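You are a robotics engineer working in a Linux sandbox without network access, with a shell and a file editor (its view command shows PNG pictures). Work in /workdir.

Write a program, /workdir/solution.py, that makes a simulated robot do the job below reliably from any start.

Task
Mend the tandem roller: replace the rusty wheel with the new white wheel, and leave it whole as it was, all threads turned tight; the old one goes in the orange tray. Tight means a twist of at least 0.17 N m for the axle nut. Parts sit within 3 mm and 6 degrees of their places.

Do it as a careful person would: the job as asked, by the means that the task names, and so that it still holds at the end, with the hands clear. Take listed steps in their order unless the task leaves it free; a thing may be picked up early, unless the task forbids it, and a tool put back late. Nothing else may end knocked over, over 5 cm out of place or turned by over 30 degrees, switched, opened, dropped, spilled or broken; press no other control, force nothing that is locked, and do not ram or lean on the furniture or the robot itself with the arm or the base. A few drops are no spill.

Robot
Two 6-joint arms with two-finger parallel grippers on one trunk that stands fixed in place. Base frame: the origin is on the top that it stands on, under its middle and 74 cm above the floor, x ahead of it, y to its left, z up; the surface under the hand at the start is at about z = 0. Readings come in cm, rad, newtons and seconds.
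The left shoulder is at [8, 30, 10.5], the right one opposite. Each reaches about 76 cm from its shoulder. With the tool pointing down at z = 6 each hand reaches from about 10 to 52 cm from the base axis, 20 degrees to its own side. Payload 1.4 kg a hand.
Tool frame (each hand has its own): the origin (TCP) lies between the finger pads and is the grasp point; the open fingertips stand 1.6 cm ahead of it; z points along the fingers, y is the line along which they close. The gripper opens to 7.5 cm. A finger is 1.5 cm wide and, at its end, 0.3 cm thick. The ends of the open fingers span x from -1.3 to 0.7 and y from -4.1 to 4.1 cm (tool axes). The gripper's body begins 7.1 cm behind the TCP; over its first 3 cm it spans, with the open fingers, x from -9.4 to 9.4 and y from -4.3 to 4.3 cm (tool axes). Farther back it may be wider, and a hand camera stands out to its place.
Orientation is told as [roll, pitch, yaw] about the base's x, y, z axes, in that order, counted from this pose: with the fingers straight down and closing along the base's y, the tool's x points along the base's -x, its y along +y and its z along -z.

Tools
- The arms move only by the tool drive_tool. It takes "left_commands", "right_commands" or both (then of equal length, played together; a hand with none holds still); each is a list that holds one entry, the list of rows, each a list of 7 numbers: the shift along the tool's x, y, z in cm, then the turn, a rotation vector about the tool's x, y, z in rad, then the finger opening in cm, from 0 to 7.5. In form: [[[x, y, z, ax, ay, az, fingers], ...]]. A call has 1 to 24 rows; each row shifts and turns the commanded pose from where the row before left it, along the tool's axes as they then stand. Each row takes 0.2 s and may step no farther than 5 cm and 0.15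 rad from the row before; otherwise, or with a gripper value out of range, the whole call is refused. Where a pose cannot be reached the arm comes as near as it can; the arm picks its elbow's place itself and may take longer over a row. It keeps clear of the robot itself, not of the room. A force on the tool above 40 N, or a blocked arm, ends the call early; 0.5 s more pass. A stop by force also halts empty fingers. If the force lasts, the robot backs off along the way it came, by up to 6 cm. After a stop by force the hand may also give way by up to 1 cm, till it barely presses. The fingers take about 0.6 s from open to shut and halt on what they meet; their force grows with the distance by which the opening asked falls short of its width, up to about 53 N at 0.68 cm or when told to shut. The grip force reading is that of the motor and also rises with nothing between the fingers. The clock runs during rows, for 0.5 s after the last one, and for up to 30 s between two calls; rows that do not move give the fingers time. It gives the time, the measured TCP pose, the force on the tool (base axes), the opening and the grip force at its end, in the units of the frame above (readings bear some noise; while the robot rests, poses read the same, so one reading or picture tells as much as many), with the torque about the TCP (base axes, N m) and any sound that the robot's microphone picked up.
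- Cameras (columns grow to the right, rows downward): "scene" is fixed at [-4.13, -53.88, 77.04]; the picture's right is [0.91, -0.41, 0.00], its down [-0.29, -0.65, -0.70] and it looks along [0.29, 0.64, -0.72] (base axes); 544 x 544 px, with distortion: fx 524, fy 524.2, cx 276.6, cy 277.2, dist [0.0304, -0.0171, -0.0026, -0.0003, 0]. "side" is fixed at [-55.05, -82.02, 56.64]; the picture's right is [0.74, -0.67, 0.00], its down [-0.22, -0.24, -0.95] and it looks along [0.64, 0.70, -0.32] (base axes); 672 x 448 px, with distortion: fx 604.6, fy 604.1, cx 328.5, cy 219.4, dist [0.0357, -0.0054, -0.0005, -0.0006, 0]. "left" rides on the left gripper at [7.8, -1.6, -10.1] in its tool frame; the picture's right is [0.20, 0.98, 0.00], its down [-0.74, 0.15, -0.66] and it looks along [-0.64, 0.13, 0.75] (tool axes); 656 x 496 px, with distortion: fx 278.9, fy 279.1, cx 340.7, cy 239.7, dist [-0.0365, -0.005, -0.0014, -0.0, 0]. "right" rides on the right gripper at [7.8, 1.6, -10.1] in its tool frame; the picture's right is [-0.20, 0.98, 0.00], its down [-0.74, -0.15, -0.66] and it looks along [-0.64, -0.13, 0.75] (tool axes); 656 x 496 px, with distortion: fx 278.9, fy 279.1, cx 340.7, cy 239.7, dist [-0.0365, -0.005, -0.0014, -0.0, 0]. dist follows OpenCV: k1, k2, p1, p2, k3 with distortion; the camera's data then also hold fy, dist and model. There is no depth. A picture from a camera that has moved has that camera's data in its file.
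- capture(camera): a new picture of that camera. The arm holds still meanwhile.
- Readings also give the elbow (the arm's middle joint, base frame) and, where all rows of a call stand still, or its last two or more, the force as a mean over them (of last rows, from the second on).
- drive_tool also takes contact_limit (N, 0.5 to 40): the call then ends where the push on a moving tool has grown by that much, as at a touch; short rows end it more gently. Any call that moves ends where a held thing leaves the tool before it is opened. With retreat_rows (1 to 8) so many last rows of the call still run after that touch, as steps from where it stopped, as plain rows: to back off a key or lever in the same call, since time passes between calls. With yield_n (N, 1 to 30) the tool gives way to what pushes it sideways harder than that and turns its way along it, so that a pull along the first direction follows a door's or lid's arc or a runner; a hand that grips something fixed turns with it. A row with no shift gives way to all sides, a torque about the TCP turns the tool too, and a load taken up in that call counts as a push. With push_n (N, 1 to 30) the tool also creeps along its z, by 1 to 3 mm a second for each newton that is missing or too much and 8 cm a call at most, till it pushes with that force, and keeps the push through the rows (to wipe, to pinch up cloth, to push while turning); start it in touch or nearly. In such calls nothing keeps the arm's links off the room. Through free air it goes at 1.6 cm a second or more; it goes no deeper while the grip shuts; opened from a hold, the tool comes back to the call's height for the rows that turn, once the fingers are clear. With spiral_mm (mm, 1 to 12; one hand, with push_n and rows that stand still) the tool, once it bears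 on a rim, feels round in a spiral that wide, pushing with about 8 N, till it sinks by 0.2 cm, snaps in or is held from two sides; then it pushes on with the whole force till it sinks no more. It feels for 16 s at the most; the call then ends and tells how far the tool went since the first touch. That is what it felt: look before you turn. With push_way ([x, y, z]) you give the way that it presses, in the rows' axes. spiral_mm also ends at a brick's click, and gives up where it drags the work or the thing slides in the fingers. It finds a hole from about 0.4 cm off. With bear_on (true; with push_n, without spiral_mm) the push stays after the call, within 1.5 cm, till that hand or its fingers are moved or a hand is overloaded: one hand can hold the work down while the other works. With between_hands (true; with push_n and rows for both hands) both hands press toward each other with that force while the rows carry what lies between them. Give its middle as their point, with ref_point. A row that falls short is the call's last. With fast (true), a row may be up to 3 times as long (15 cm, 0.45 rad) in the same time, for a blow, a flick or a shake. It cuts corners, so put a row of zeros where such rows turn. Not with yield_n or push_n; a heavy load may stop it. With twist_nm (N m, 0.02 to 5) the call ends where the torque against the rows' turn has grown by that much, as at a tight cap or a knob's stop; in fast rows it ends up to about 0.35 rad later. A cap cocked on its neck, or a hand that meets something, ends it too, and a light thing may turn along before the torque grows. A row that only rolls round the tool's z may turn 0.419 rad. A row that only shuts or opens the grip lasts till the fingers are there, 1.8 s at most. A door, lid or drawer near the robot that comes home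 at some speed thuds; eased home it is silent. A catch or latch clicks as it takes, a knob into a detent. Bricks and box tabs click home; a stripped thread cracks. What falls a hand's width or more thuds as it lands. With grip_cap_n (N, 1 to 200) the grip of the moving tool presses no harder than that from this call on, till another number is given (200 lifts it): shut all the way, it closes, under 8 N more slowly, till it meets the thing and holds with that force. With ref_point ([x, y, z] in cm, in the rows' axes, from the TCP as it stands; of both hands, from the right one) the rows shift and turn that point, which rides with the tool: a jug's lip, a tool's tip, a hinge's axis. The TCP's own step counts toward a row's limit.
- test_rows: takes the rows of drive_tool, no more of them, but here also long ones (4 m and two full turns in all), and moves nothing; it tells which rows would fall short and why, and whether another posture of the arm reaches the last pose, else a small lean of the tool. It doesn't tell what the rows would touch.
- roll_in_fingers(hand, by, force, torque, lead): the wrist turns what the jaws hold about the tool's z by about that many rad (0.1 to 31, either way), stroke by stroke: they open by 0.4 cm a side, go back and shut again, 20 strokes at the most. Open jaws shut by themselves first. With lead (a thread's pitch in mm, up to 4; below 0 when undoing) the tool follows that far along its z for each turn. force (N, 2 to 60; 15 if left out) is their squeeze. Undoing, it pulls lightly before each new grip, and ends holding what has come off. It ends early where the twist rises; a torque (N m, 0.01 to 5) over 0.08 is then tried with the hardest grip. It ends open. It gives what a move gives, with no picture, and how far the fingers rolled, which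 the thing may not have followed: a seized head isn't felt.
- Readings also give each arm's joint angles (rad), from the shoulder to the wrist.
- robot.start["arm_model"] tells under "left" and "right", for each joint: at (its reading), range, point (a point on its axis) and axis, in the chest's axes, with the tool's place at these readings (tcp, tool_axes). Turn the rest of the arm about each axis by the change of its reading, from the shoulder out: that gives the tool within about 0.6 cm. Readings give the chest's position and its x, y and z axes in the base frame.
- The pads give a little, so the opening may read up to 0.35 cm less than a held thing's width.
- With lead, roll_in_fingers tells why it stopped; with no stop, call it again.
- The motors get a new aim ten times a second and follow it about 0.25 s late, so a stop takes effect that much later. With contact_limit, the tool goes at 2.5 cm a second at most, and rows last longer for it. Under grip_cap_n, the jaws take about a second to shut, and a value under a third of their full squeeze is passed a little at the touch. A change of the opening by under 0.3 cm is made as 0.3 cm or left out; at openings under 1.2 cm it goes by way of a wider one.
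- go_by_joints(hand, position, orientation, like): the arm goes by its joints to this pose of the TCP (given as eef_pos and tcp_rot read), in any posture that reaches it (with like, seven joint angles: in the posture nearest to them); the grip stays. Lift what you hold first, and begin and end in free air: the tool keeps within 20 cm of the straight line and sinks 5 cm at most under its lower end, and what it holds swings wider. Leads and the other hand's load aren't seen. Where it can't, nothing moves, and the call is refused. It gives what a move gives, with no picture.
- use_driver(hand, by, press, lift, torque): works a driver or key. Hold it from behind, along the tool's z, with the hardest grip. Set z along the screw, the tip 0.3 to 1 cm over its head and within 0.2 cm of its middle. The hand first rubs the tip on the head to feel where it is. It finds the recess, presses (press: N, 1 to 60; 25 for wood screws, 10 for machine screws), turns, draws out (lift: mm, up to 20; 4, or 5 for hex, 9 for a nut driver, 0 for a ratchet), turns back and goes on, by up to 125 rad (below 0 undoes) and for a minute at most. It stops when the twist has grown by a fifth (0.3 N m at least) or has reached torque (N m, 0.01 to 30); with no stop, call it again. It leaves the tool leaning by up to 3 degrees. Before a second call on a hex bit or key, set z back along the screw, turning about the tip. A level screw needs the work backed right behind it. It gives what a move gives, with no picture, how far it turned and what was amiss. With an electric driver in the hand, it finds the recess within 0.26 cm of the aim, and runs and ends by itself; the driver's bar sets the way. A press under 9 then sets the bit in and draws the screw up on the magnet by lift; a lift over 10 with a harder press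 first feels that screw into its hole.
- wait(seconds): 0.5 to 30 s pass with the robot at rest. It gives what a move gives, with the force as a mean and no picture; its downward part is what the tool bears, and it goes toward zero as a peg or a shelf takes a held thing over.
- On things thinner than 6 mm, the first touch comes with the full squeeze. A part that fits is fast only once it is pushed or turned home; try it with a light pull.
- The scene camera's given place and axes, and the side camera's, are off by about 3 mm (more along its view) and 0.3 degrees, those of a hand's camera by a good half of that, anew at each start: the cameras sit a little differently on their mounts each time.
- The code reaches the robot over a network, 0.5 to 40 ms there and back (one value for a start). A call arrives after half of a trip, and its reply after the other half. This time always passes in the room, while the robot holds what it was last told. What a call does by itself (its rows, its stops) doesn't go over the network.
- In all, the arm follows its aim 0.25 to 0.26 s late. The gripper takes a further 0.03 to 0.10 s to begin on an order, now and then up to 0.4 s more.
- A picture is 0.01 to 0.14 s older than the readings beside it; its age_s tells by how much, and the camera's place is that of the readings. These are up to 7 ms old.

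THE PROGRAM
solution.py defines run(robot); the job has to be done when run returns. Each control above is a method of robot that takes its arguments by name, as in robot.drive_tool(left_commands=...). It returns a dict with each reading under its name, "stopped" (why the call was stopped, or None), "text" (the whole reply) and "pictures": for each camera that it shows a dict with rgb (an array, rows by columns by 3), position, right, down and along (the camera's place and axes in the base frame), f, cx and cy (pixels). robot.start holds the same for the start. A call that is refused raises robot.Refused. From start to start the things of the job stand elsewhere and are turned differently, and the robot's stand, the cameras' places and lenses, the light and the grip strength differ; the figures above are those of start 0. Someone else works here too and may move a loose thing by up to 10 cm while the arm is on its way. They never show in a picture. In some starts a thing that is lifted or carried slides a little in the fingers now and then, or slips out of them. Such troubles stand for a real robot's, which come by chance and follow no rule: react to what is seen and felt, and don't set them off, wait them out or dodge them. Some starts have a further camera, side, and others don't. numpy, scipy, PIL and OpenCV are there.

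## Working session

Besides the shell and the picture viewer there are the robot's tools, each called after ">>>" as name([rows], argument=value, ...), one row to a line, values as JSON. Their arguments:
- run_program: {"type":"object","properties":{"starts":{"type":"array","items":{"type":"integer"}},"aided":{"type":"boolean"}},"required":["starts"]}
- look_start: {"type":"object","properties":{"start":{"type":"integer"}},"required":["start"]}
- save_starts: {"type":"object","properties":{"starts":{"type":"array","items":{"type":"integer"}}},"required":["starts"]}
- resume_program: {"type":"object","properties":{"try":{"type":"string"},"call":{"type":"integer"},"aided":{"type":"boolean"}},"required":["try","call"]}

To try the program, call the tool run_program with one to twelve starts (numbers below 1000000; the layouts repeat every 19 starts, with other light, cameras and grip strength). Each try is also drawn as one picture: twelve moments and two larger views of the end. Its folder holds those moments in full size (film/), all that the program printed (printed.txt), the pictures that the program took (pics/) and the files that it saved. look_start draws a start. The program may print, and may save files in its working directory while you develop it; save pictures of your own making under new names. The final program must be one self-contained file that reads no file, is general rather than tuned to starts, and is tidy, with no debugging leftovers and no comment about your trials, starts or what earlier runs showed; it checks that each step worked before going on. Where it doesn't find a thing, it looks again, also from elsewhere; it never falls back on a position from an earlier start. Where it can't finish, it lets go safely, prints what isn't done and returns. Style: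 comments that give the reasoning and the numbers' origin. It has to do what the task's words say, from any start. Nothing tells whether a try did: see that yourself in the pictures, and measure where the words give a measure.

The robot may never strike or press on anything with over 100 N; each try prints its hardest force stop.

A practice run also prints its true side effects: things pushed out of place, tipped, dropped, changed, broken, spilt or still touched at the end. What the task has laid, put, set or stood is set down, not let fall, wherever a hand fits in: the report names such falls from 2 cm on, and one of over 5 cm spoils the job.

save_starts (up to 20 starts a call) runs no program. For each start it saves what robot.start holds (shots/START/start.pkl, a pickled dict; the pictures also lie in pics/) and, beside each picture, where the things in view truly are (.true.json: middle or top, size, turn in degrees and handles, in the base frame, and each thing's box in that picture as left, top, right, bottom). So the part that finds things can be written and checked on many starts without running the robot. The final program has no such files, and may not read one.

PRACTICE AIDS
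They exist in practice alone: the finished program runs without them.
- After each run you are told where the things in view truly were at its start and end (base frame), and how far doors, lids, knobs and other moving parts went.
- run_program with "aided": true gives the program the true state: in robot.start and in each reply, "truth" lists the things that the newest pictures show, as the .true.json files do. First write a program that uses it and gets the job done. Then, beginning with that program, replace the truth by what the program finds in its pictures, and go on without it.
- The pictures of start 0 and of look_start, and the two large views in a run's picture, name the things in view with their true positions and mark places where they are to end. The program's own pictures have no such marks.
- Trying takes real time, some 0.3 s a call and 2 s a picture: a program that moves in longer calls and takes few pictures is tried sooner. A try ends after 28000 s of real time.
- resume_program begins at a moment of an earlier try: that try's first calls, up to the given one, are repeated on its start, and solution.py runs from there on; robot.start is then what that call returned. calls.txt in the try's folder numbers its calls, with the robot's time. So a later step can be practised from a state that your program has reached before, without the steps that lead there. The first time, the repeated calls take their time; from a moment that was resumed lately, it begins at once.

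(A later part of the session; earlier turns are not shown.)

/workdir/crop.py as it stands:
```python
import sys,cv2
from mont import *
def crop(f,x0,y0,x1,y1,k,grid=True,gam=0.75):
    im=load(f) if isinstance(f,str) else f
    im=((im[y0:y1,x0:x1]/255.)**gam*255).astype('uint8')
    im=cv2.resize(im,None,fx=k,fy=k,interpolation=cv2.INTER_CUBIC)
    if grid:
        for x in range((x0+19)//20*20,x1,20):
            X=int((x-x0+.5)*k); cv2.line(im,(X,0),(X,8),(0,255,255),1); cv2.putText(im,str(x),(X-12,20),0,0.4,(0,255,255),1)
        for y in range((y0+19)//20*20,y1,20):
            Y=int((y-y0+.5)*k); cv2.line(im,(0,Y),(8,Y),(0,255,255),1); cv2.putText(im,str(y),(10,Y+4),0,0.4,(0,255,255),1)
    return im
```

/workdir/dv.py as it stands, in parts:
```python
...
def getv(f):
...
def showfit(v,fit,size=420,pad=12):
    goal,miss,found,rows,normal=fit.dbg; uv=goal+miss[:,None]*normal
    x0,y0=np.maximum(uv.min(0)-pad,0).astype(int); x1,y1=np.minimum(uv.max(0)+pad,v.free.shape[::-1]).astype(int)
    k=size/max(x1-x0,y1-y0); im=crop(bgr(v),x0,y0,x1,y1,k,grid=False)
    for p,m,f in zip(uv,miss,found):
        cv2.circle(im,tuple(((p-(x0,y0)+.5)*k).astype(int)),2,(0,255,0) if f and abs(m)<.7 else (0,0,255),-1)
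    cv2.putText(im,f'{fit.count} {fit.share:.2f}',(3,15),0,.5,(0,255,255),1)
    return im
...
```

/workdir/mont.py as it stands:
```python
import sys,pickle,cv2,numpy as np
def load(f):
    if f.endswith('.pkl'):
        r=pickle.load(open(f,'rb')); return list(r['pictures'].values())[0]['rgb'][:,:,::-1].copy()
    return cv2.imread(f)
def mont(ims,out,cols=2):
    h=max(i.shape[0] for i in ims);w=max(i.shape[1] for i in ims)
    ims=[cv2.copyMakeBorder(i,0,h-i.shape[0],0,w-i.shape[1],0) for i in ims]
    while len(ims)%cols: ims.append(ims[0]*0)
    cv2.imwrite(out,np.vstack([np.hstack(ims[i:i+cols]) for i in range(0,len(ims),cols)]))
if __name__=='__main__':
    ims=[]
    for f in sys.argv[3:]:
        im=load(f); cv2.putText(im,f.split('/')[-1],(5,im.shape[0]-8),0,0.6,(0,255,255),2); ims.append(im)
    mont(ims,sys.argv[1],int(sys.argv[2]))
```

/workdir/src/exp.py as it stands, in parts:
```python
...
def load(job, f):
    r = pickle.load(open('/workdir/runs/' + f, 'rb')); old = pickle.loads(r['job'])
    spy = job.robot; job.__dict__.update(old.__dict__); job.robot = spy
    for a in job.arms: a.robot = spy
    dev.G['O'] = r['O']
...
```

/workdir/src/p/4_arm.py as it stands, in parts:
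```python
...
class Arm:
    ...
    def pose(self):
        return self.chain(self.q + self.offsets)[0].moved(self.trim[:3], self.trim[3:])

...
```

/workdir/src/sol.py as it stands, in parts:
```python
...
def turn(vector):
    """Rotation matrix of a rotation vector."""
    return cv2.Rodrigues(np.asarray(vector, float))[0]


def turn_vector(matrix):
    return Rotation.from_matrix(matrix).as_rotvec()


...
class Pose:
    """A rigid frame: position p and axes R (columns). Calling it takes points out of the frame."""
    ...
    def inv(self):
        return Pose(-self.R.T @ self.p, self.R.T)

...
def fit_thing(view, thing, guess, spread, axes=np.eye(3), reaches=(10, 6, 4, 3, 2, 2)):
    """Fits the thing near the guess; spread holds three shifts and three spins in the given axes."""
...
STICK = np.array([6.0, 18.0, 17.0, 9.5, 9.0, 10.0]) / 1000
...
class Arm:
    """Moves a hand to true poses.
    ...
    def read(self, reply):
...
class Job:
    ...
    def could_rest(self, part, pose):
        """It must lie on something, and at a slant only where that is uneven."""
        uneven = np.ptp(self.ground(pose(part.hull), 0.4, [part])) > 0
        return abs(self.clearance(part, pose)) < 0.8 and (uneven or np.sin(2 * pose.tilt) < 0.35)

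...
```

```bash
cd /workdir; awk -F'[][ ]' '$2>=326 && $2<=352' runs/034_start206/log.txt | cut -c1-165 | head -50; echo; for s in 205 206 210; do grep -B5 -m1 "PRINT Trouble: the fingers met" runs/034_start$s/log.txt | cut -c1-165; done
```

```text
[326 591s]    travel [ 0.05 -3.67  8.22] -> [ 0.08 -3.72  8.26] yaw -90 tilt 0.5 w 3.84 g 0.0 F [-0.7, 1.6, -1.8] T -0.01
[327 591s] look left 76 1.0 corr [-0.02 -0.06 -0.02] [-0.1  0.   0. ] at [ 0.06 -3.78  8.24] yaw -90 tilt 0.6 w 3.84
[327 591s]    seen1 axle nut 56 1.0 [ 0.   -3.65  4.17] tilt 0.4 yaw -90.0 0.98 true [ 0.  -3.6  4.2] tilt 0 yaw -13.0
[327 591s] go right [ 0.  -3.6  6.1] 168 tilt 0
[327 591s] go left [12.13 26.43 11.87] 0 tilt 1
[331 603s] look right 160 0.96 corr [-0.04 -0.13  0.04] [ 0.1 -0.  -0.1] at [-1.08 -4.12  8.47] yaw 169 tilt 0.6 w 3.77
[331 603s]    height axle nut 56 1.0 [ 0.01 -3.62  4.17] tilt 0.0 yaw -90.0  true [ 0.  -3.6  4.2] tilt 0 yaw -13.0
[332 604s]    travel [ 0.   -3.6   8.47] -> [-0.91 -3.98  8.59] yaw 169 tilt 0.4 w 3.77 g 0.1 F [-2.8, -3.3, -1.1] T -0.01
[333 606s]    travel [ 0.   -3.6   6.07] -> [-1.39 -4.67  6.95] yaw 169 tilt 1.7 w 3.74 g 0.0 F [-1.6, -0.7, 11.2] T 0.05
[333 606s] PRINT Trouble: the fingers met something on their way down.
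[333 606s] RECOVER right None
[334 607s]    jaws 4.94 [-1.32 -4.93  6.98] yaw 169 tilt 2.1 w 4.9 g 0.1 F [-2.0, -1.0, 10.5] T 0.04
[335 608s]    travel [-1.32 -4.93  8.37] -> [-2.15 -5.6   8.65] yaw 170 tilt 2.5 w 4.93 g 0.1 F [0.7, -0.5, -3.2] T 0.01
[335 608s] go right [ 0.   -3.6   6.07] 168 tilt 0
[337 610s] look right 151 0.92 corr [-0.12  0.08 -0.02] [ 0.  -0.   0.3] at [-1.35 -3.83  8.32] yaw 170 tilt 0.6 w 3.84
[337 610s]    height axle nut 56 1.0 [ 0.01 -3.63  4.14] tilt 0.0 yaw 0.0  true [ 0.  -3.6  4.2] tilt 0 yaw -25.0
[338 612s]    travel [ 0.   -3.6   8.32] -> [-1.22 -3.93  8.32] yaw 170 tilt 0.6 w 3.84 g 0.1 F [-3.4, -2.2, -1.6] T -0.04
[339 613s]    travel [ 0.   -3.6   6.04] -> [-1.38 -4.13  5.94] yaw 169 tilt 1.4 w 3.84 g 0.0 F [-0.2, 0.3, 2.0] T 0.03
[345 618s]    settle 4.25 calls 6
[345 618s] PRINT Trouble: the fingers met something on their way down.
[345 618s] RECOVER right None
[346 618s]    jaws 5.04 [-0.86 -3.73  5.85] yaw 171 tilt 0.7 w 5.03 g 0.1 F [1.3, 4.1, 0.0] T -0.05
[347 620s]    travel [-0.86 -3.73  8.24] -> [-1.64 -4.28  8.47] yaw 171 tilt 0.6 w 5.03 g 0.1 F [1.0, -0.6, -2.8] T 0.01
[347 620s] go right [ 0.   -3.6   6.04] 168 tilt 0
[349 622s] look right 151 0.91 corr [-0.01  0.07  0.02] [ 0.1 -0.2  0. ] at [-1.09 -3.97  8.23] yaw 169 tilt 0.8 w 3.84
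[349 622s]    height axle nut 56 1.0 [ 0.02 -3.63  4.19] tilt 0.0 yaw 0.0  true [ 0.  -3.6  4.2] tilt 0 yaw -31.0
[350 623s]    travel [ 0.   -3.6   8.23] -> [-1.05 -3.9   8.22] yaw 169 tilt 0.7 w 3.84 g 0.0 F [-1.8, -2.5, -1.7] T 0.03
[351 624s]    travel [ 0.   -3.6   6.09] -> [-1.55 -4.54  6.99] yaw 169 tilt 2.2 w 3.81 g 0.1 F [-1.4, 0.5, 9.6] T 0.08
[351 624s] PRINT Trouble: the fingers met something on their way down.
[351 624s] RECOVER right None
[352 625s]    jaws 5.01 [-1.16 -4.15  5.92] yaw 169 tilt 1.0 w 5.03 g 0.1 F [-1.2, 0.1, 1.8] T -0.03

[60 142s] look right 137 0.94 corr [-0.03 -0.17  0.07] [-0.1 -0.1 -0.2] at [-0.09 -3.72  7.84] yaw 47 tilt 0.1 w 3.8
[60 142s]    height axle nut 56 1.0 [-0.   -3.6   3.59] tilt 0.0 yaw 0.1  true [ 0.  -3.6  3.6] tilt 0 yaw -90.0
[61 147s]    travel [-0.   -3.6   7.84] -> [-0.12 -3.55  7.56] yaw -70 tilt 0.4 w 3.8 g 0.1 F [5.1, 2.0, 0.1] T 0.04
[62 149s]    travel [-0.  -3.6  5.6] -> [-0.28 -3.92  6.29] yaw -71 tilt 0.7 w 3.77 g 0.0 F [0.8, -0.2, 10.7] T -0.02
[68 153s]    settle 5.44 calls 6
[68 153s] PRINT Trouble: the fingers met something on their way down.
[64 152s] go right [ 0.  -3.6  5.6] 54 tilt 0
[66 157s] look right 130 0.93 corr [-0.3  -0.16  0.09] [-0.1 -0.2 -0.1] at [-0.3  -3.74  7.92] yaw 53 tilt 0.4 w 3.81
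[66 157s]    height axle nut 56 1.0 [-0.   -3.59  3.61] tilt 0.0 yaw 0.0  true [ 0.  -3.6  3.6] tilt 0 yaw -90.0
[67 162s]    travel [ 0.   -3.6   7.92] -> [-0.07 -3.72  7.87] yaw -63 tilt 0.2 w 3.81 g 0.1 F [3.8, 2.5, 1.3] T 0.04
[68 163s]    travel [ 0.  -3.6  5.6] -> [-0.22 -3.76  6.33] yaw -64 tilt 0.6 w 3.77 g 0.0 F [1.1, -0.5, 10.5] T -0.03
[68 163s] PRINT Trouble: the fingers met something on their way down.
[8 8s] look left 128 0.95 corr [-1.58 -1.19 -0.25] [-2.8 -2.   3.8] at [-4.04  0.82  9.38] yaw -35 tilt 2.7 w 7.49
[8 8s] go left [0.  3.6 5.6] -151 tilt 0
[11 14s] look left 138 0.94 corr [-0.13 -0.16  0.09] [-0.5  0.3 -0.4] at [-0.14  3.45  7.84] yaw -152 tilt 6.8 w 3.81
[11 14s]    height axle nut 55 0.98 [-0.06  3.61  3.43] tilt 0.0 yaw -0.7  true [0.  3.6 3.6] tilt 0 yaw -90.0
[12 16s]    travel [0.  3.6 5.6] -> [0.37 3.07 6.44] yaw -152 tilt 1.8 w 3.81 g 0.1 F [-2.2, 1.1, 3.2] T -0.03
[12 16s] PRINT Trouble: the fingers met something on their way down.
```

```bash
cd /workdir; grep -B14 -m1 "PRINT Trouble: the fingers met" runs/034_start205/log.txt | head -9| cut -c1-165;  grep -B12 -m1 "PRINT Trouble: the fingers met" runs/034_start206/log.txt | head -7| cut -c1-165; awk -F'[][ ]' '$2>=68 && $2<=76' runs/034_start206/log.txt | cut -c1-165 | head -12; cat > tmp/lag.py <<'E'
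import sys; sys.path.insert(0,'src')
import pickle, numpy as np, types
from sol import *
np.set_printoptions(linewidth=200, suppress=True, precision=1)
d,side,lo,hi=sys.argv[1],sys.argv[2],int(sys.argv[3]),int(sys.argv[4])
st=pickle.load(open(d+'/start.pkl','rb')); a=Arm(types.SimpleNamespace(start=st),side)
f=open(d+'/calls.pkl','rb'); C=[]
while True:
    try: C.append(pickle.load(f))
    except EOFError: break
last=None
for c,nx in zip(C,C[1:]):
    if lo<=c['n']<=hi:
        a.read(c['r']); mine=side+'_commands' in c['kw'] or c['kw'].get('hand')==side
        key=tuple(np.round(a.q,3))
        if mine or c['r']['stopped'] or last is None or np.abs(a.q-last).max()>0.001: print(c['n'],c['k'][:5],'mine' if mine else 'other',(nx['aim'][side]-a.q)/STICK,np.round(a.q*100),(c['r']['stopped'] or '')[:50])
        last=a.q
E
python3 tmp/lag.py runs/034_start206 right 160 340
```

```text
[50 120s] go right [-2.18 -2.63 10.  ] 50 tilt 0
[50 120s] go left [ 7.44 27.49 11.4 ] 0 tilt 1
[51 122s]    travel [-8.31  3.64  5.5 ] -> [-8.3   3.62  5.55] yaw -60 tilt 1.0 w 3.77 g 0.2 F [1.9, 0.0, -1.7] T -0.03
[54 130s] look right 132 0.92 corr [-0.28  1.19 -0.46] [ 0.5 -0.1  5.4] at [-2.53 -1.34  9.56] yaw 56 tilt 0.7 w 7.51
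[54 130s] go right [-0.  -3.6  5.6] -70 tilt 0
[57 136s] look right 24 0.33 NOFIX [0. 0. 0.] [0. 0. 0.] at [-0.08 -3.82  7.28] yaw -71 tilt 1.0 w 3.8
[57 136s]    NOT axle nut 12 0.21 [ 0.04 -3.6   3.65] tilt 0.0 yaw 0.1  true [ 0.  -3.6  3.6] tilt 0 yaw -90.0
[57 136s] go right [-0.  -3.6  5.6] 47 tilt 0
[58 138s]    travel [-0.08 -3.82  7.74] -> [ 0.09 -3.72  8.04] yaw -71 tilt 0.8 w 3.8 g 0.0 F [-1.1, -0.9, -2.3] T 0.02
[56 133s]    travel [-9.67  3.91  5.5 ] -> [-9.62  3.79  5.51] yaw -60 tilt 0.3 w 3.77 g 0.1 F [0.4, -0.2, -2.0] T 0.0
[59 142s] look right 68 0.48 NOFIX [0. 0. 0.] [0. 0. 0.] at [-1.82 -2.53  9.86] yaw 57 tilt 0.1 w 7.51
[59 142s] go right [-1.65 -2.51 10.  ] 91 tilt 0
[61 144s] look right 88 0.96 corr [-0.63  3.81 -0.48] [ 3.1 -2.7  2.3] at [-2.36  1.2   9.18] yaw 93 tilt 3.3 w 7.51
[61 144s] go right [ 0.  -3.6  5.6] -64 tilt 0
[64 152s] look right 15 0.19 NOFIX [0. 0. 0.] [0. 0. 0.] at [-0.09 -3.69  7.69] yaw -64 tilt 0.5 w 3.81
[64 152s]    NOT axle nut 8 0.14 [ 0.04 -3.58  3.54] tilt 0.0 yaw 0.0  true [ 0.  -3.6  3.6] tilt 0 yaw -90.0
[68 163s]    travel [ 0.  -3.6  5.6] -> [-0.22 -3.76  6.33] yaw -64 tilt 0.6 w 3.77 g 0.0 F [1.1, -0.5, 10.5] T -0.03
[68 163s] PRINT Trouble: the fingers met something on their way down.
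[68 163s] RECOVER right None
[69 164s]    jaws 4.97 [-0.41 -3.93  5.13] yaw -64 tilt 1.6 w 4.96 g 0.0 F [0.0, -0.7, 4.1] T 0.0
[70 166s]    travel [-0.41 -3.93  7.78] -> [-0.25 -3.82  8.11] yaw -64 tilt 0.8 w 4.96 g 0.1 F [0.4, -1.3, -2.0] T 0.08
[70 166s] go right [ 0.  -3.6  5.6] -67 tilt 0
[72 167s] look right 76 1.0 corr [-0.43 -0.02 -0.  ] [-0.   0.5  0.1] at [-0.59 -3.88  7.44] yaw -66 tilt 0.9 w 3.77
[72 167s]    height axle nut 52 1.0 [ 0.06 -3.65  3.54] tilt 0.0 yaw 0.0  true [ 0.  -3.6  3.6] tilt 0 yaw -90.0
[73 168s]    travel [ 0.   -3.6   7.44] -> [ 0.02 -3.55  7.18] yaw -67 tilt 0.2 w 3.77 g 0.0 F [-3.6, -2.2, -1.3] T 0.05
[74 170s]    travel [ 0.  -3.6  5.6] -> [-0.11 -3.81  5.17] yaw -67 tilt 0.9 w 3.77 g 0.0 F [0.1, 0.9, 1.3] T 0.01
[76 171s]    settle 0.9 calls 2
160 drive mine [ 0.9 -1.3 -1.8  1.9  1.   1.3] [143.  58. 144. 119. 155. -36.] 
162 drive mine [-0.6  1.  -1.   1.   0.8 -0.7] [ 94.  44. 146. 131. 155. -85.] 
164 drive mine [ 0.6  1.1  0.3 -0.9  1.8  1.3] [ 95.  45. 151. 126. 156. -85.] 
165 drive mine [ 0.6 -1.3  0.3 -0.7  1.1 -1.3] [ 95.  45. 151. 126. 157. -88.] 
166 drive mine [ 0.5 -1.1  0.1 -0.4  0.7 -0.1] [ 95.  45. 152. 126. 157. -88.] 
167 drive mine [ 0.5 -0.5 -0.3 -0.3  0.8  2. ] [ 95.  44. 152. 125. 156. -88.] 
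168 drive mine [ 0.3 -1.2 -0.2 -0.3  0.6  0.3] [ 95.  44. 152. 125. 157. -87.] 
170 drive mine [ 1.5 -0.7 -0.1 -0.6  0.6 -1.4] [ 95.  44. 152. 125. 157. -88.] 
171 drive mine [ 1.4 -0.6 -0.2 -0.3  0.7 -0.7] [ 95.  44. 152. 125. 156. -90.] 
172 drive mine [ 0.6 -0.7 -0.1 -1.5  0.6  2.3] [ 95.  44. 152. 125. 157. -87.] 
173 drive mine [ 0.9 -0.6 -0.2 -0.4  0.5 -1.4] [ 95.  44. 152. 125. 157. -88.] 
175 drive mine [ 0.3  1.2  0.2 -1.  -0.3  1.6] [ 95.  45. 155. 122. 157. -85.] 
177 drive mine [ 0.6  1.5  0.4 -1.8  1.2  1.4] [ 95.  45. 156. 120. 157. -84.] 
179 drive mine [-0.8  1.6  1.5 -4.1 -1.3  0.5] [ 95.  46. 156. 120. 157. -84.] 
181 drive mine [-0.1  0.2 -1.6 -0.5 -0.7  0.7] [ 95.  47. 155. 119. 156. -84.] 
182 drive mine [-0.  -0.  -1.2 -0.7 -0.7  0.7] [ 95.  47. 155. 119. 156. -84.] 
184 drive mine [ 0.4 -1.   0.2 -0.3 -0.7  1.4] [ 95.  47. 160. 115. 156. -84.] 
186 drive mine [-0.3  1.5  0.8 -1.7 -1.3  1.2] [ 95.  47. 161. 113. 156. -84.] 
188 drive mine [-0.9  1.5  0.3 -1.4 -1.3  1. ] [ 95.  47. 161. 113. 156. -84.] 
189 drive mine [-0.2  0.1 -0.  -0.  -0.1  0.1] [ 95.  47. 161. 113. 156. -84.] 
190 drive mine [-0.2 -0.9 -1.5  1.6  0.   0.3] [ 95.  43. 149. 128. 156. -85.] 
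192 drive mine [-0.4  0.8 -0.5 -1.4 -1.2  1.9] [ -6.  48. 121. 149. 155.  -2.] 
193 drive other [-0.4  0.7 -0.3 -1.4 -1.3  1.7] [ -6.  48. 121. 149. 155.  -1.] 
195 drive other [-0.4  0.6 -0.1 -1.6 -1.3  1.7] [ -6.  48. 120. 149. 155.  -1.] 
199 drive other [-0.5  0.7 -0.3 -1.4 -1.4  1.8] [ -6.  48. 121. 149. 155.  -1.] stopped in row 3 (left hand): the held thing left 
264 drive other [-0.3  0.6 -0.  -1.6 -1.2  2. ] [ -6.  48. 120. 149. 155.  -2.] 
279 drive other [-0.3  0.6 -0.  -1.6 -1.2  1.8] [ -6.  48. 120. 149. 155.  -1.] 
288 drive other [-0.2  0.6  0.  -1.6 -1.2  1.8] [ -6.  48. 120. 149. 155.  -1.] stopped in row 4 (left hand): the torque grew by t
320 drive other [-0.3  0.7 -0.1 -1.4 -1.3  1.8] [ -6.  48. 120. 149. 155.  -1.] 
329 drive mine [-0.8  0.7 -0.7 -2.7  0.8 -1.4] [  75.   19.  171.  130.  154. -137.] 
330 drive mine [-2.7  2.6 -2.9 -1.8  0.6 -1.5] [  99.   23.  172.  127.  156. -192.] 
332 drive mine [-3.4  2.7 -3.  -1.6 -1.2 -1.1] [  98.   24.  171.  127.  156. -193.] 
333 drive mine [-3.5  3.5 -0.6 -7.  -1.3 -0.1] [  98.   24.  177.  123.  156. -193.] 
334 drive mine [-3.5  3.7 -0.8 -7.3 -2.6 -0.6] [  98.   23.  178.  123.  157. -193.] 
335 drive mine [-2.4  1.  -3.   0.2 -1.1 -0.2] [ 100.   19.  177.  130.  157. -193.] 
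336 drive mine [-5.   2.7 -3.1 -1.9 -1.3 -0.2] [  99.   24.  172.  127.  156. -193.] 
338 drive mine [-4.7  2.7 -3.3 -1.6 -1.2 -0.8] [  99.   24.  172.  127.  156. -193.] 
339 drive mine [-4.6  2.4 -1.4 -2.8 -0.9  0.2] [  99.   26.  179.  119.  156. -192.] 
340 drive mine [-4.1  0.7 -0.8 -3.1  0.9 -1.5] [  99.   26.  179.  116.  156. -194.] 
```

```bash
cd /workdir; cat dv.py | head -50; ls runs/034_start202/v01[0-3]*
```

```text
import pickle,sys,glob
sys.path.insert(0,'/workdir/src')
from sol import *
from crop import crop
from mont import mont,load
np.set_printoptions(linewidth=200,suppress=True,precision=2)
def getv(f):
    r=pickle.load(open(f,'rb')); v=View(r['pictures'][r['side']]); v.r=r
    if 'cam' in r:
        v.pose=Pose(*r['cam']); v.table=r['table']; v.job=pickle.loads(r['job']); v.O=v.job.roller.pose
        v.free=np.unpackbits(r['free'])[:v.free.size].reshape(v.free.shape)
        v.arm={a.side:a for a in v.job.arms}.get(r['side'])
    else:
        v.mount=Pose(*r['mount']); v.tool=Pose(*r['pose']); v.pose=v.tool*v.mount; v.O=Pose(*r['O'])
    return v
def ray(v,u,w):
    p=np.array([[[u,w]]],float)
    K=np.array([[v.f[0],0,v.c[0]],[0,v.f[1],v.c[1]],[0,0,1]])
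    x=cv2.undistortPoints(p,K,v.dist)[0,0]
    return v.pose.R@np.r_[x,1]
def onz(v,u,w,z):
    d=ray(v,u,w); return v.pose.p+d*(z-v.pose.p[2])/d[2]
def bgr(v): return np.ascontiguousarray(v.r['pictures'][v.r['side']]['rgb'][:,:,::-1])
def overlay(v,curves,box,k,gam=0.75):
    x0,y0,x1,y1=box
    im=crop(bgr(v),x0,y0,x1,y1,k,gam=gam)
    for c in curves:
        for u,w in v.project(c): cv2.circle(im,(int((u-x0+.5)*k),int((w-y0+.5)*k)),1,(0,0,255),-1)
    return im
def showfit(v,fit,size=420,pad=12):
    goal,miss,found,rows,normal=fit.dbg; uv=goal+miss[:,None]*normal
    x0,y0=np.maximum(uv.min(0)-pad,0).astype(int); x1,y1=np.minimum(uv.max(0)+pad,v.free.shape[::-1]).astype(int)
    k=size/max(x1-x0,y1-y0); im=crop(bgr(v),x0,y0,x1,y1,k,grid=False)
    for p,m,f in zip(uv,miss,found):
        cv2.circle(im,tuple(((p-(x0,y0)+.5)*k).astype(int)),2,(0,255,0) if f and abs(m)<.7 else (0,0,255),-1)
    cv2.putText(im,f'{fit.count} {fit.share:.2f}',(3,15),0,.5,(0,255,255),1)
    return im
def circ(c,r,n=40):
    a=np.arange(n)*2*np.pi/n; return np.array(c)+r*np.c_[np.cos(a),np.sin(a),0*a]
runs/034_start202/v0104_left.pkl
runs/034_start202/v0106_left.pkl
runs/034_start202/v0108_left.pkl
runs/034_start202/v0122_left.pkl
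runs/034_start202/v0125_left.pkl
runs/034_start202/v0126_scene.pkl
runs/034_start202/v0129_left.pkl
runs/034_start202/v0131_left.pkl
runs/034_start202/v0133_left.pkl
runs/034_start202/v0135_left.pkl
runs/034_start202/v0137_left.pkl
runs/034_start202/v0139_left.pkl
```

```bash
cd /workdir; cat mont.py | head -20; cat > tmp/pl.py <<'E'
from dv import *
ims=[]
for n in (104,106,122,125):
    v=getv(f'runs/034_start202/v{n:04d}_left.pkl'); job=v.job; pl=job.plate
    # true: box middle (25.9,20.4,1.4) in base; roller origin true (32.8,11)
    mid=job.roller.pose(np.array([25.9-32.8,20.4-11,1.4]))
    g=Pose(mid,turn(Z*np.radians(-5))@turn(Y*np.radians(-17)))*Pose((-0.7,0,-0.8))
    f=fit_thing(v,pl,g,(1,1,.5,.25,.25,.1)); print(n,f.count,round(f.share,2),job.roller.pose.inv(f.pose.p),np.degrees(turn_vector(f.pose.R)),job.roller.pose.inv(g.p), job.could_rest(pl,f.pose))
    f=fit_thing(v,pl,g,(.2,.2,.1,.02,.02,.02)); print('   ',f.count,round(f.share,2),job.roller.pose.inv(f.pose.p),np.degrees(turn_vector(f.pose.R)))
    ims.append(showfit(v,f,560))
H=max(i.shape[0] for i in ims);W=max(i.shape[1] for i in ims)
P=[np.pad(i,((0,H-i.shape[0]),(0,W-i.shape[1]),(0,0))) for i in ims]
cv2.imwrite('tmp/a.png',np.vstack([np.hstack(P[:2]),np.hstack(P[2:])]))
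E
PYTHONPATH=. python3 tmp/pl.py
```

```text
import sys,pickle,cv2,numpy as np
def load(f):
    if f.endswith('.pkl'):
        r=pickle.load(open(f,'rb')); return list(r['pictures'].values())[0]['rgb'][:,:,::-1].copy()
    return cv2.imread(f)
def mont(ims,out,cols=2):
    h=max(i.shape[0] for i in ims);w=max(i.shape[1] for i in ims)
    ims=[cv2.copyMakeBorder(i,0,h-i.shape[0],0,w-i.shape[1],0) for i in ims]
    while len(ims)%cols: ims.append(ims[0]*0)
    cv2.imwrite(out,np.vstack([np.hstack(ims[i:i+cols]) for i in range(0,len(ims),cols)]))
if __name__=='__main__':
    ims=[]
    for f in sys.argv[3:]:
        im=load(f); cv2.putText(im,f.split('/')[-1],(5,im.shape[0]-8),0,0.6,(0,255,255),2); ims.append(im)
    mont(ims,sys.argv[1],int(sys.argv[2]))Traceback (most recent call last):
  File "/workdir/tmp/pl.py", line 1, in <module>
    from dv import *
  File "/workdir/dv.py", line 3, in <module>
    from sol import *
  File "/workdir/src/sol.py", line 12, in <module>
    import cv2
ModuleNotFoundError: No module named 'cv2'
```

View /workdir/tmp/a.png

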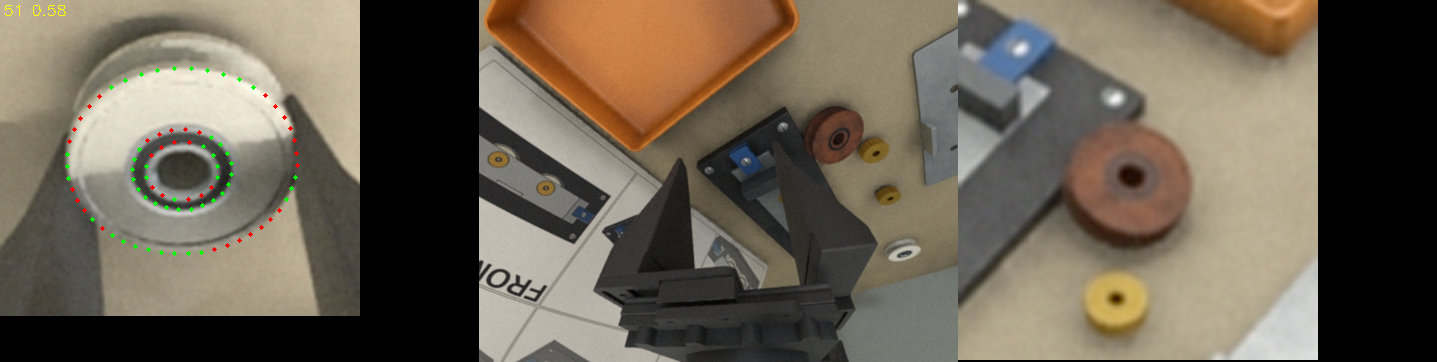

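```bash
cd /workdir; sed -i '1i import sys; sys.path.insert(0,"/workdir")' tmp/pl.py; python3 tmp/pl.py
```

```text
104 138 0.91 [-7.34  9.45  0.42] [ -1.44 -16.88  -5.43] [-7.33  9.44  0.43] False
    146 0.97 [-7.35  9.43  0.43] [ -1.14 -16.91  -5.38]
106 114 0.97 [-7.33  9.41  0.52] [ -0.95 -18.11  -5.42] [-7.33  9.44  0.43] False
    114 0.96 [-7.33  9.39  0.46] [ -0.93 -17.37  -5.42]
122 123 0.85 [-7.35  9.45  0.45] [ -1.61 -17.54  -5.52] [-7.33  9.44  0.43] False
    128 0.89 [-7.36  9.42  0.45] [ -1.1  -17.2   -5.37]
125 96 0.98 [-7.34  9.45  0.4 ] [ -0.61 -16.91  -5.24] [-7.33  9.44  0.43] False
    95 0.97 [-7.34  9.44  0.41] [ -0.67 -17.    -5.23]
```

View /workdir/tmp/a.png

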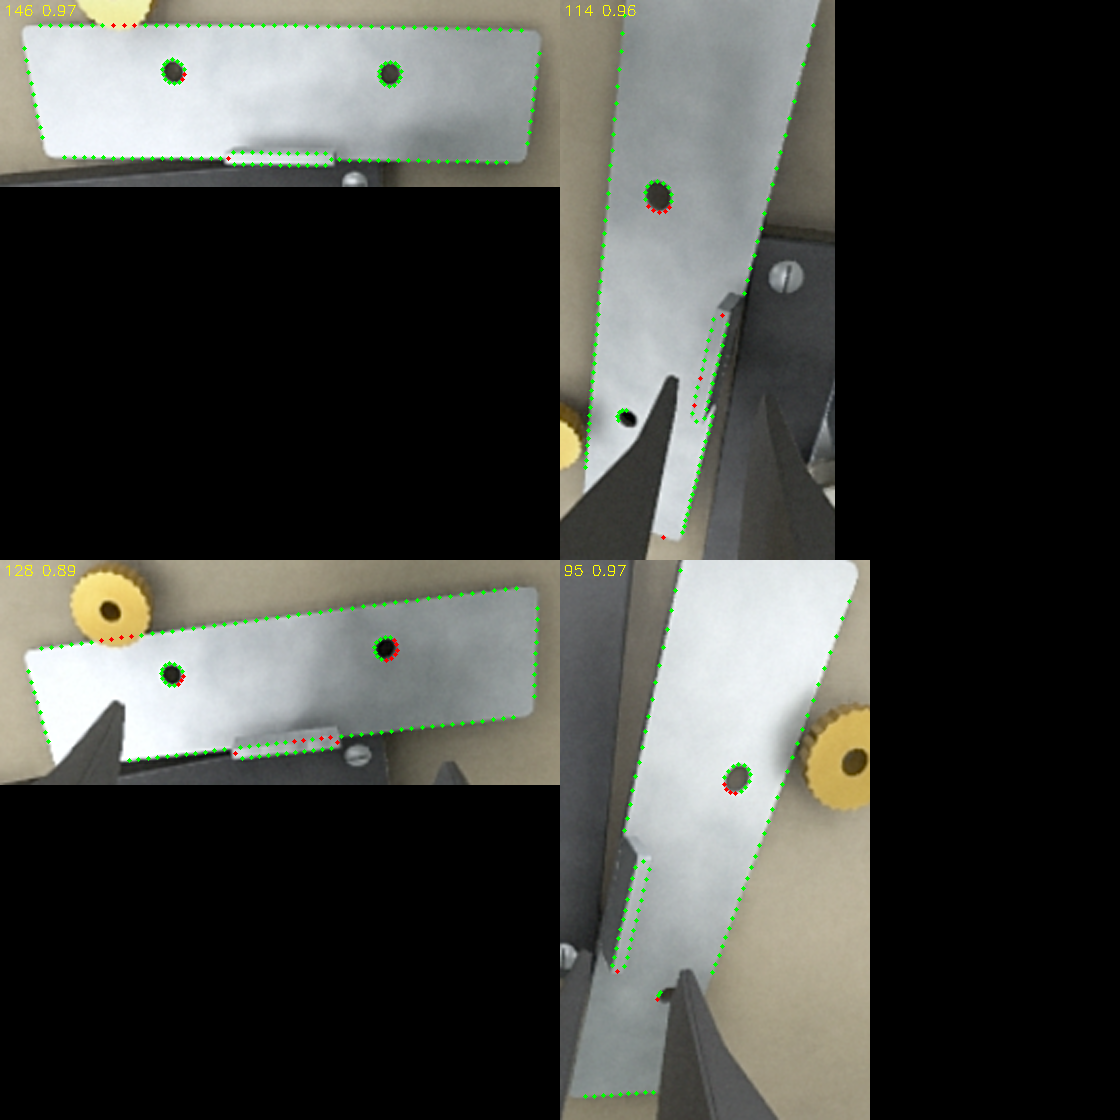

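```bash
cd /workdir; grep -B8 -A9 "PRINT Trouble: the fingers do not fit" runs/034_start210/log.txt | cut -c1-165; echo; grep -B3 -A8 "no free place" runs/034_start211/log.txt | cut -c1-165; grep "spot" runs/034_start211/log.txt; echo; grep -B9 -A4 "tighten False" runs/034_start211/log.txt | cut -c1-165
```

```text
[117 253s] look left 30 0.94 corr [-0.08 -0.   -0.01] [ 0.1  0.  -0.1] at [-10.02  -8.72   3.96] yaw -61 tilt 7.6 w 3.78
[117 253s]    seen1 axle nut 64 0.97 [-10.    -8.8    0.14] tilt 0.6 yaw -60.7 1.0 true [-10.   -8.8   0. ] tilt 0 yaw -95.0
[117 253s] === STEP 4 lift the side plate off real 482s
[117 253s] go left [2.61 0.   5.4 ] -91 tilt 0
[118 254s]    travel [-10.02  -8.72   4.3 ] -> [-10.03  -8.66   4.13] yaw -61 tilt 7.5 w 3.78 g 0.1 F [0.1, 0.5, -2.0] T 0.02
[119 256s]    travel [-10.03  -8.66   5.5 ] -> [-9.99 -8.79  5.6 ] yaw -61 tilt 7.8 w 2.18 g 0.1 F [0.5, -0.4, -2.5] T -0.02
[121 258s] look left 70 0.97 corr [-0.06 -0.19 -0.06] [-0.7 -0.  -0.1] at [ 2.59 -0.29  7.77] yaw -91 tilt 1.1 w 2.18
[121 258s]    seen1 side plate 112 0.97 [ 0.02 -0.16  3.34] tilt 1.1 yaw -0.9 1.0 true [ 0.  -0.1  3.3] tilt 0 yaw -90.0
[121 258s] PRINT Trouble: the fingers do not fit round the side plate.
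[121 258s] RECOVER left None
[122 259s]    jaws 3.38 [ 2.57 -0.24  7.78] yaw -91 tilt 0.9 w 3.36 g 0.1 F [-6.0, 5.1, -1.8] T 0.05
[122 259s] go right [-5.86 -6.97 10.  ] 49 tilt 0
[122 259s] go left [ 2.52 23.76 11.51] 0 tilt 1
[125 268s] look right 98 0.92 corr [-0.85 -0.25  0.21] [-2.4 -0.4  0.3] at [-6.94 -7.07 10.33] yaw 50 tilt 2.4 w 7.49
[125 268s] go right [ 2.63 -0.57  5.39] 89 tilt 14
[127 271s] look right 71 0.95 corr [ 0.12 -0.16 -0.37] [ 0.  -0.3  0.5] at [ 2.84 -0.67  7.62] yaw 89 tilt 14.5 w 2.18
[127 271s]    seen1 side plate 106 0.86 [0.06 0.04 3.41] tilt 1.3 yaw -1.0 0.94 true [ 0.  -0.1  3.3] tilt 0 yaw -90.0
[128 273s]    travel [ 2.66 -0.37  7.62] -> [ 2.67 -0.38  8.01] yaw 89 tilt 14.6 w 2.18 g 0.1 F [-7.6, -8.0, -2.8] T 0.03

[105 254s]    held side plate 78 0.83 [ 0.11 -0.03  5.37] tilt 0.3 yaw 0.6 [0.06 2.59 2.28] x [ 0.02 -0.02  0.07 -0.    0.   -0.  ] true [0.1 0.1 5.4] tilt 0 yaw -90
[106 254s] overview scene
[107 254s] look right 66 1.0 corr [-0.01 -0.01  0.  ] [-0.  0. -0.] at [2.7  0.02 7.65] yaw 90 tilt 0.4 w 0.36
[107 254s] PRINT Trouble: there is no free place for the side plate.
[107 254s] RECOVER right side plate
[108 254s] overview scene
[109 254s] look right 66 1.0 corr [0.   0.01 0.  ] [ 0. -0.  0.] at [2.71 0.02 7.65] yaw 90 tilt 0.4 w 0.36
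[110 257s]    travel [2.71 0.02 5.4 ] -> [ 2.6  -0.02  5.5 ] yaw 91 tilt 0.4 w 0.36 g 53.0 F [0.1, 2.3, 1.7] T -0.01
[111 258s]    jaws 2.18 [ 2.57 -0.02  5.53] yaw 91 tilt 0.4 w 2.16 g 0.0 F [-1.0, -1.5, -1.2] T -0.02
[112 260s]    travel [ 2.57 -0.02  7.63] -> [ 2.52 -0.14  7.54] yaw 91 tilt 0.6 w 2.16 g 0.0 F [-0.7, -1.3, -2.4] T 0.02
[112 260s] go right [-1.69 -2.55  9.  ] 56 tilt 0
[114 263s] look right 129 0.98 corr [-0.09 -0.02  0.06] [-0.   0.1  0.1] at [-1.79 -2.58  8.82] yaw 56 tilt 0.7 w 7.44
[40 109s] spot axle nut [-8.93  3.13  0.  ]
[90 235s] spot axle nut [-8.97 -4.37  0.  ]
[131 286s] spot side plate [ 0.16 24.09  0.  ]

[366 666s]    height axle nut 49 1.0 [ 0.09 -3.59  3.89] tilt 0.0 yaw -0.0  true [ 0.  -3.6  3.8] tilt 0 yaw 1.0
[367 671s] !! ['stopped in row 15 (right hand): the torque grew by the amount asked; the commanded pose is now the measured on']
[368 671s]    roll -235 [ 0.12 -3.55  5.25] yaw 4 tilt 1.7 w 2.22 g 45.0 F [1.2, 0.5, 0.3] T 0.08 true [ 0.  -3.6  3.8] tilt 0 yaw -162.0
[369 674s]    roll 77 [-0.25 -3.64  5.48] yaw 81 tilt 0.9 w 3.84 g 0.1 F [4.1, 4.4, 0.3] T -0.05 true [ 0.  -3.6  3.8] tilt 0 yaw -162.0
[373 677s]    settle 1.45 calls 4
[374 677s] look right 104 0.99 corr [-0.03 -0.13 -0.1 ] [ 0.2  0.4 -0.2] at [-0.12 -3.8   5.43] yaw 82 tilt 1.0 w 3.84
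[374 677s]    height axle nut 56 1.0 [-0.   -3.62  3.76] tilt 0.0 yaw 0.0  true [ 0.  -3.6  3.8] tilt 0 yaw -162.0
[375 678s]    roll -11 [-0.26 -3.68  5.39] yaw 71 tilt 0.5 w 3.84 g 0.0 F [-3.1, -4.2, -0.5] T 0.05 true [ 0.  -3.6  3.8] tilt 0 yaw -162.0
[376 679s]    jaws 1.4 [-0.01 -3.75  5.36] yaw 70 tilt 0.8 w 2.25 g 44.2 F [-2.9, -2.2, 0.3] T 0.04
[392 694s] tighten False [0.   0.02 0.04 0.02 0.01 0.01 0.03 0.03 0.01 0.03 0.02 0.03 0.04 0.02 0.05 0.05 0.02]
[393 698s]    roll 145 [ 0.02 -3.74  5.38] yaw 169 tilt 0.7 w 3.75 g 0.1 F [2.5, 5.4, 0.6] T -0.08 true [ 0.  -3.6  3.7] tilt 0 yaw 154.0
[395 699s]    settle 0.71 calls 2
[396 705s]    roll -235 [-0.   -3.65  5.41] yaw -64 tilt 0.3 w 2.22 g 46.1 F [2.3, 1.3, 0.7] T 0.05 true [ 0.  -3.6  3.7] tilt 0 yaw -79.0
[397 710s]    roll 234 [ 0.08 -3.79  5.51] yaw 169 tilt 0.5 w 3.81 g 0.1 F [1.8, 3.7, 0.5] T -0.04 true [ 0.  -3.6  3.7] tilt 0 yaw -80.0
```

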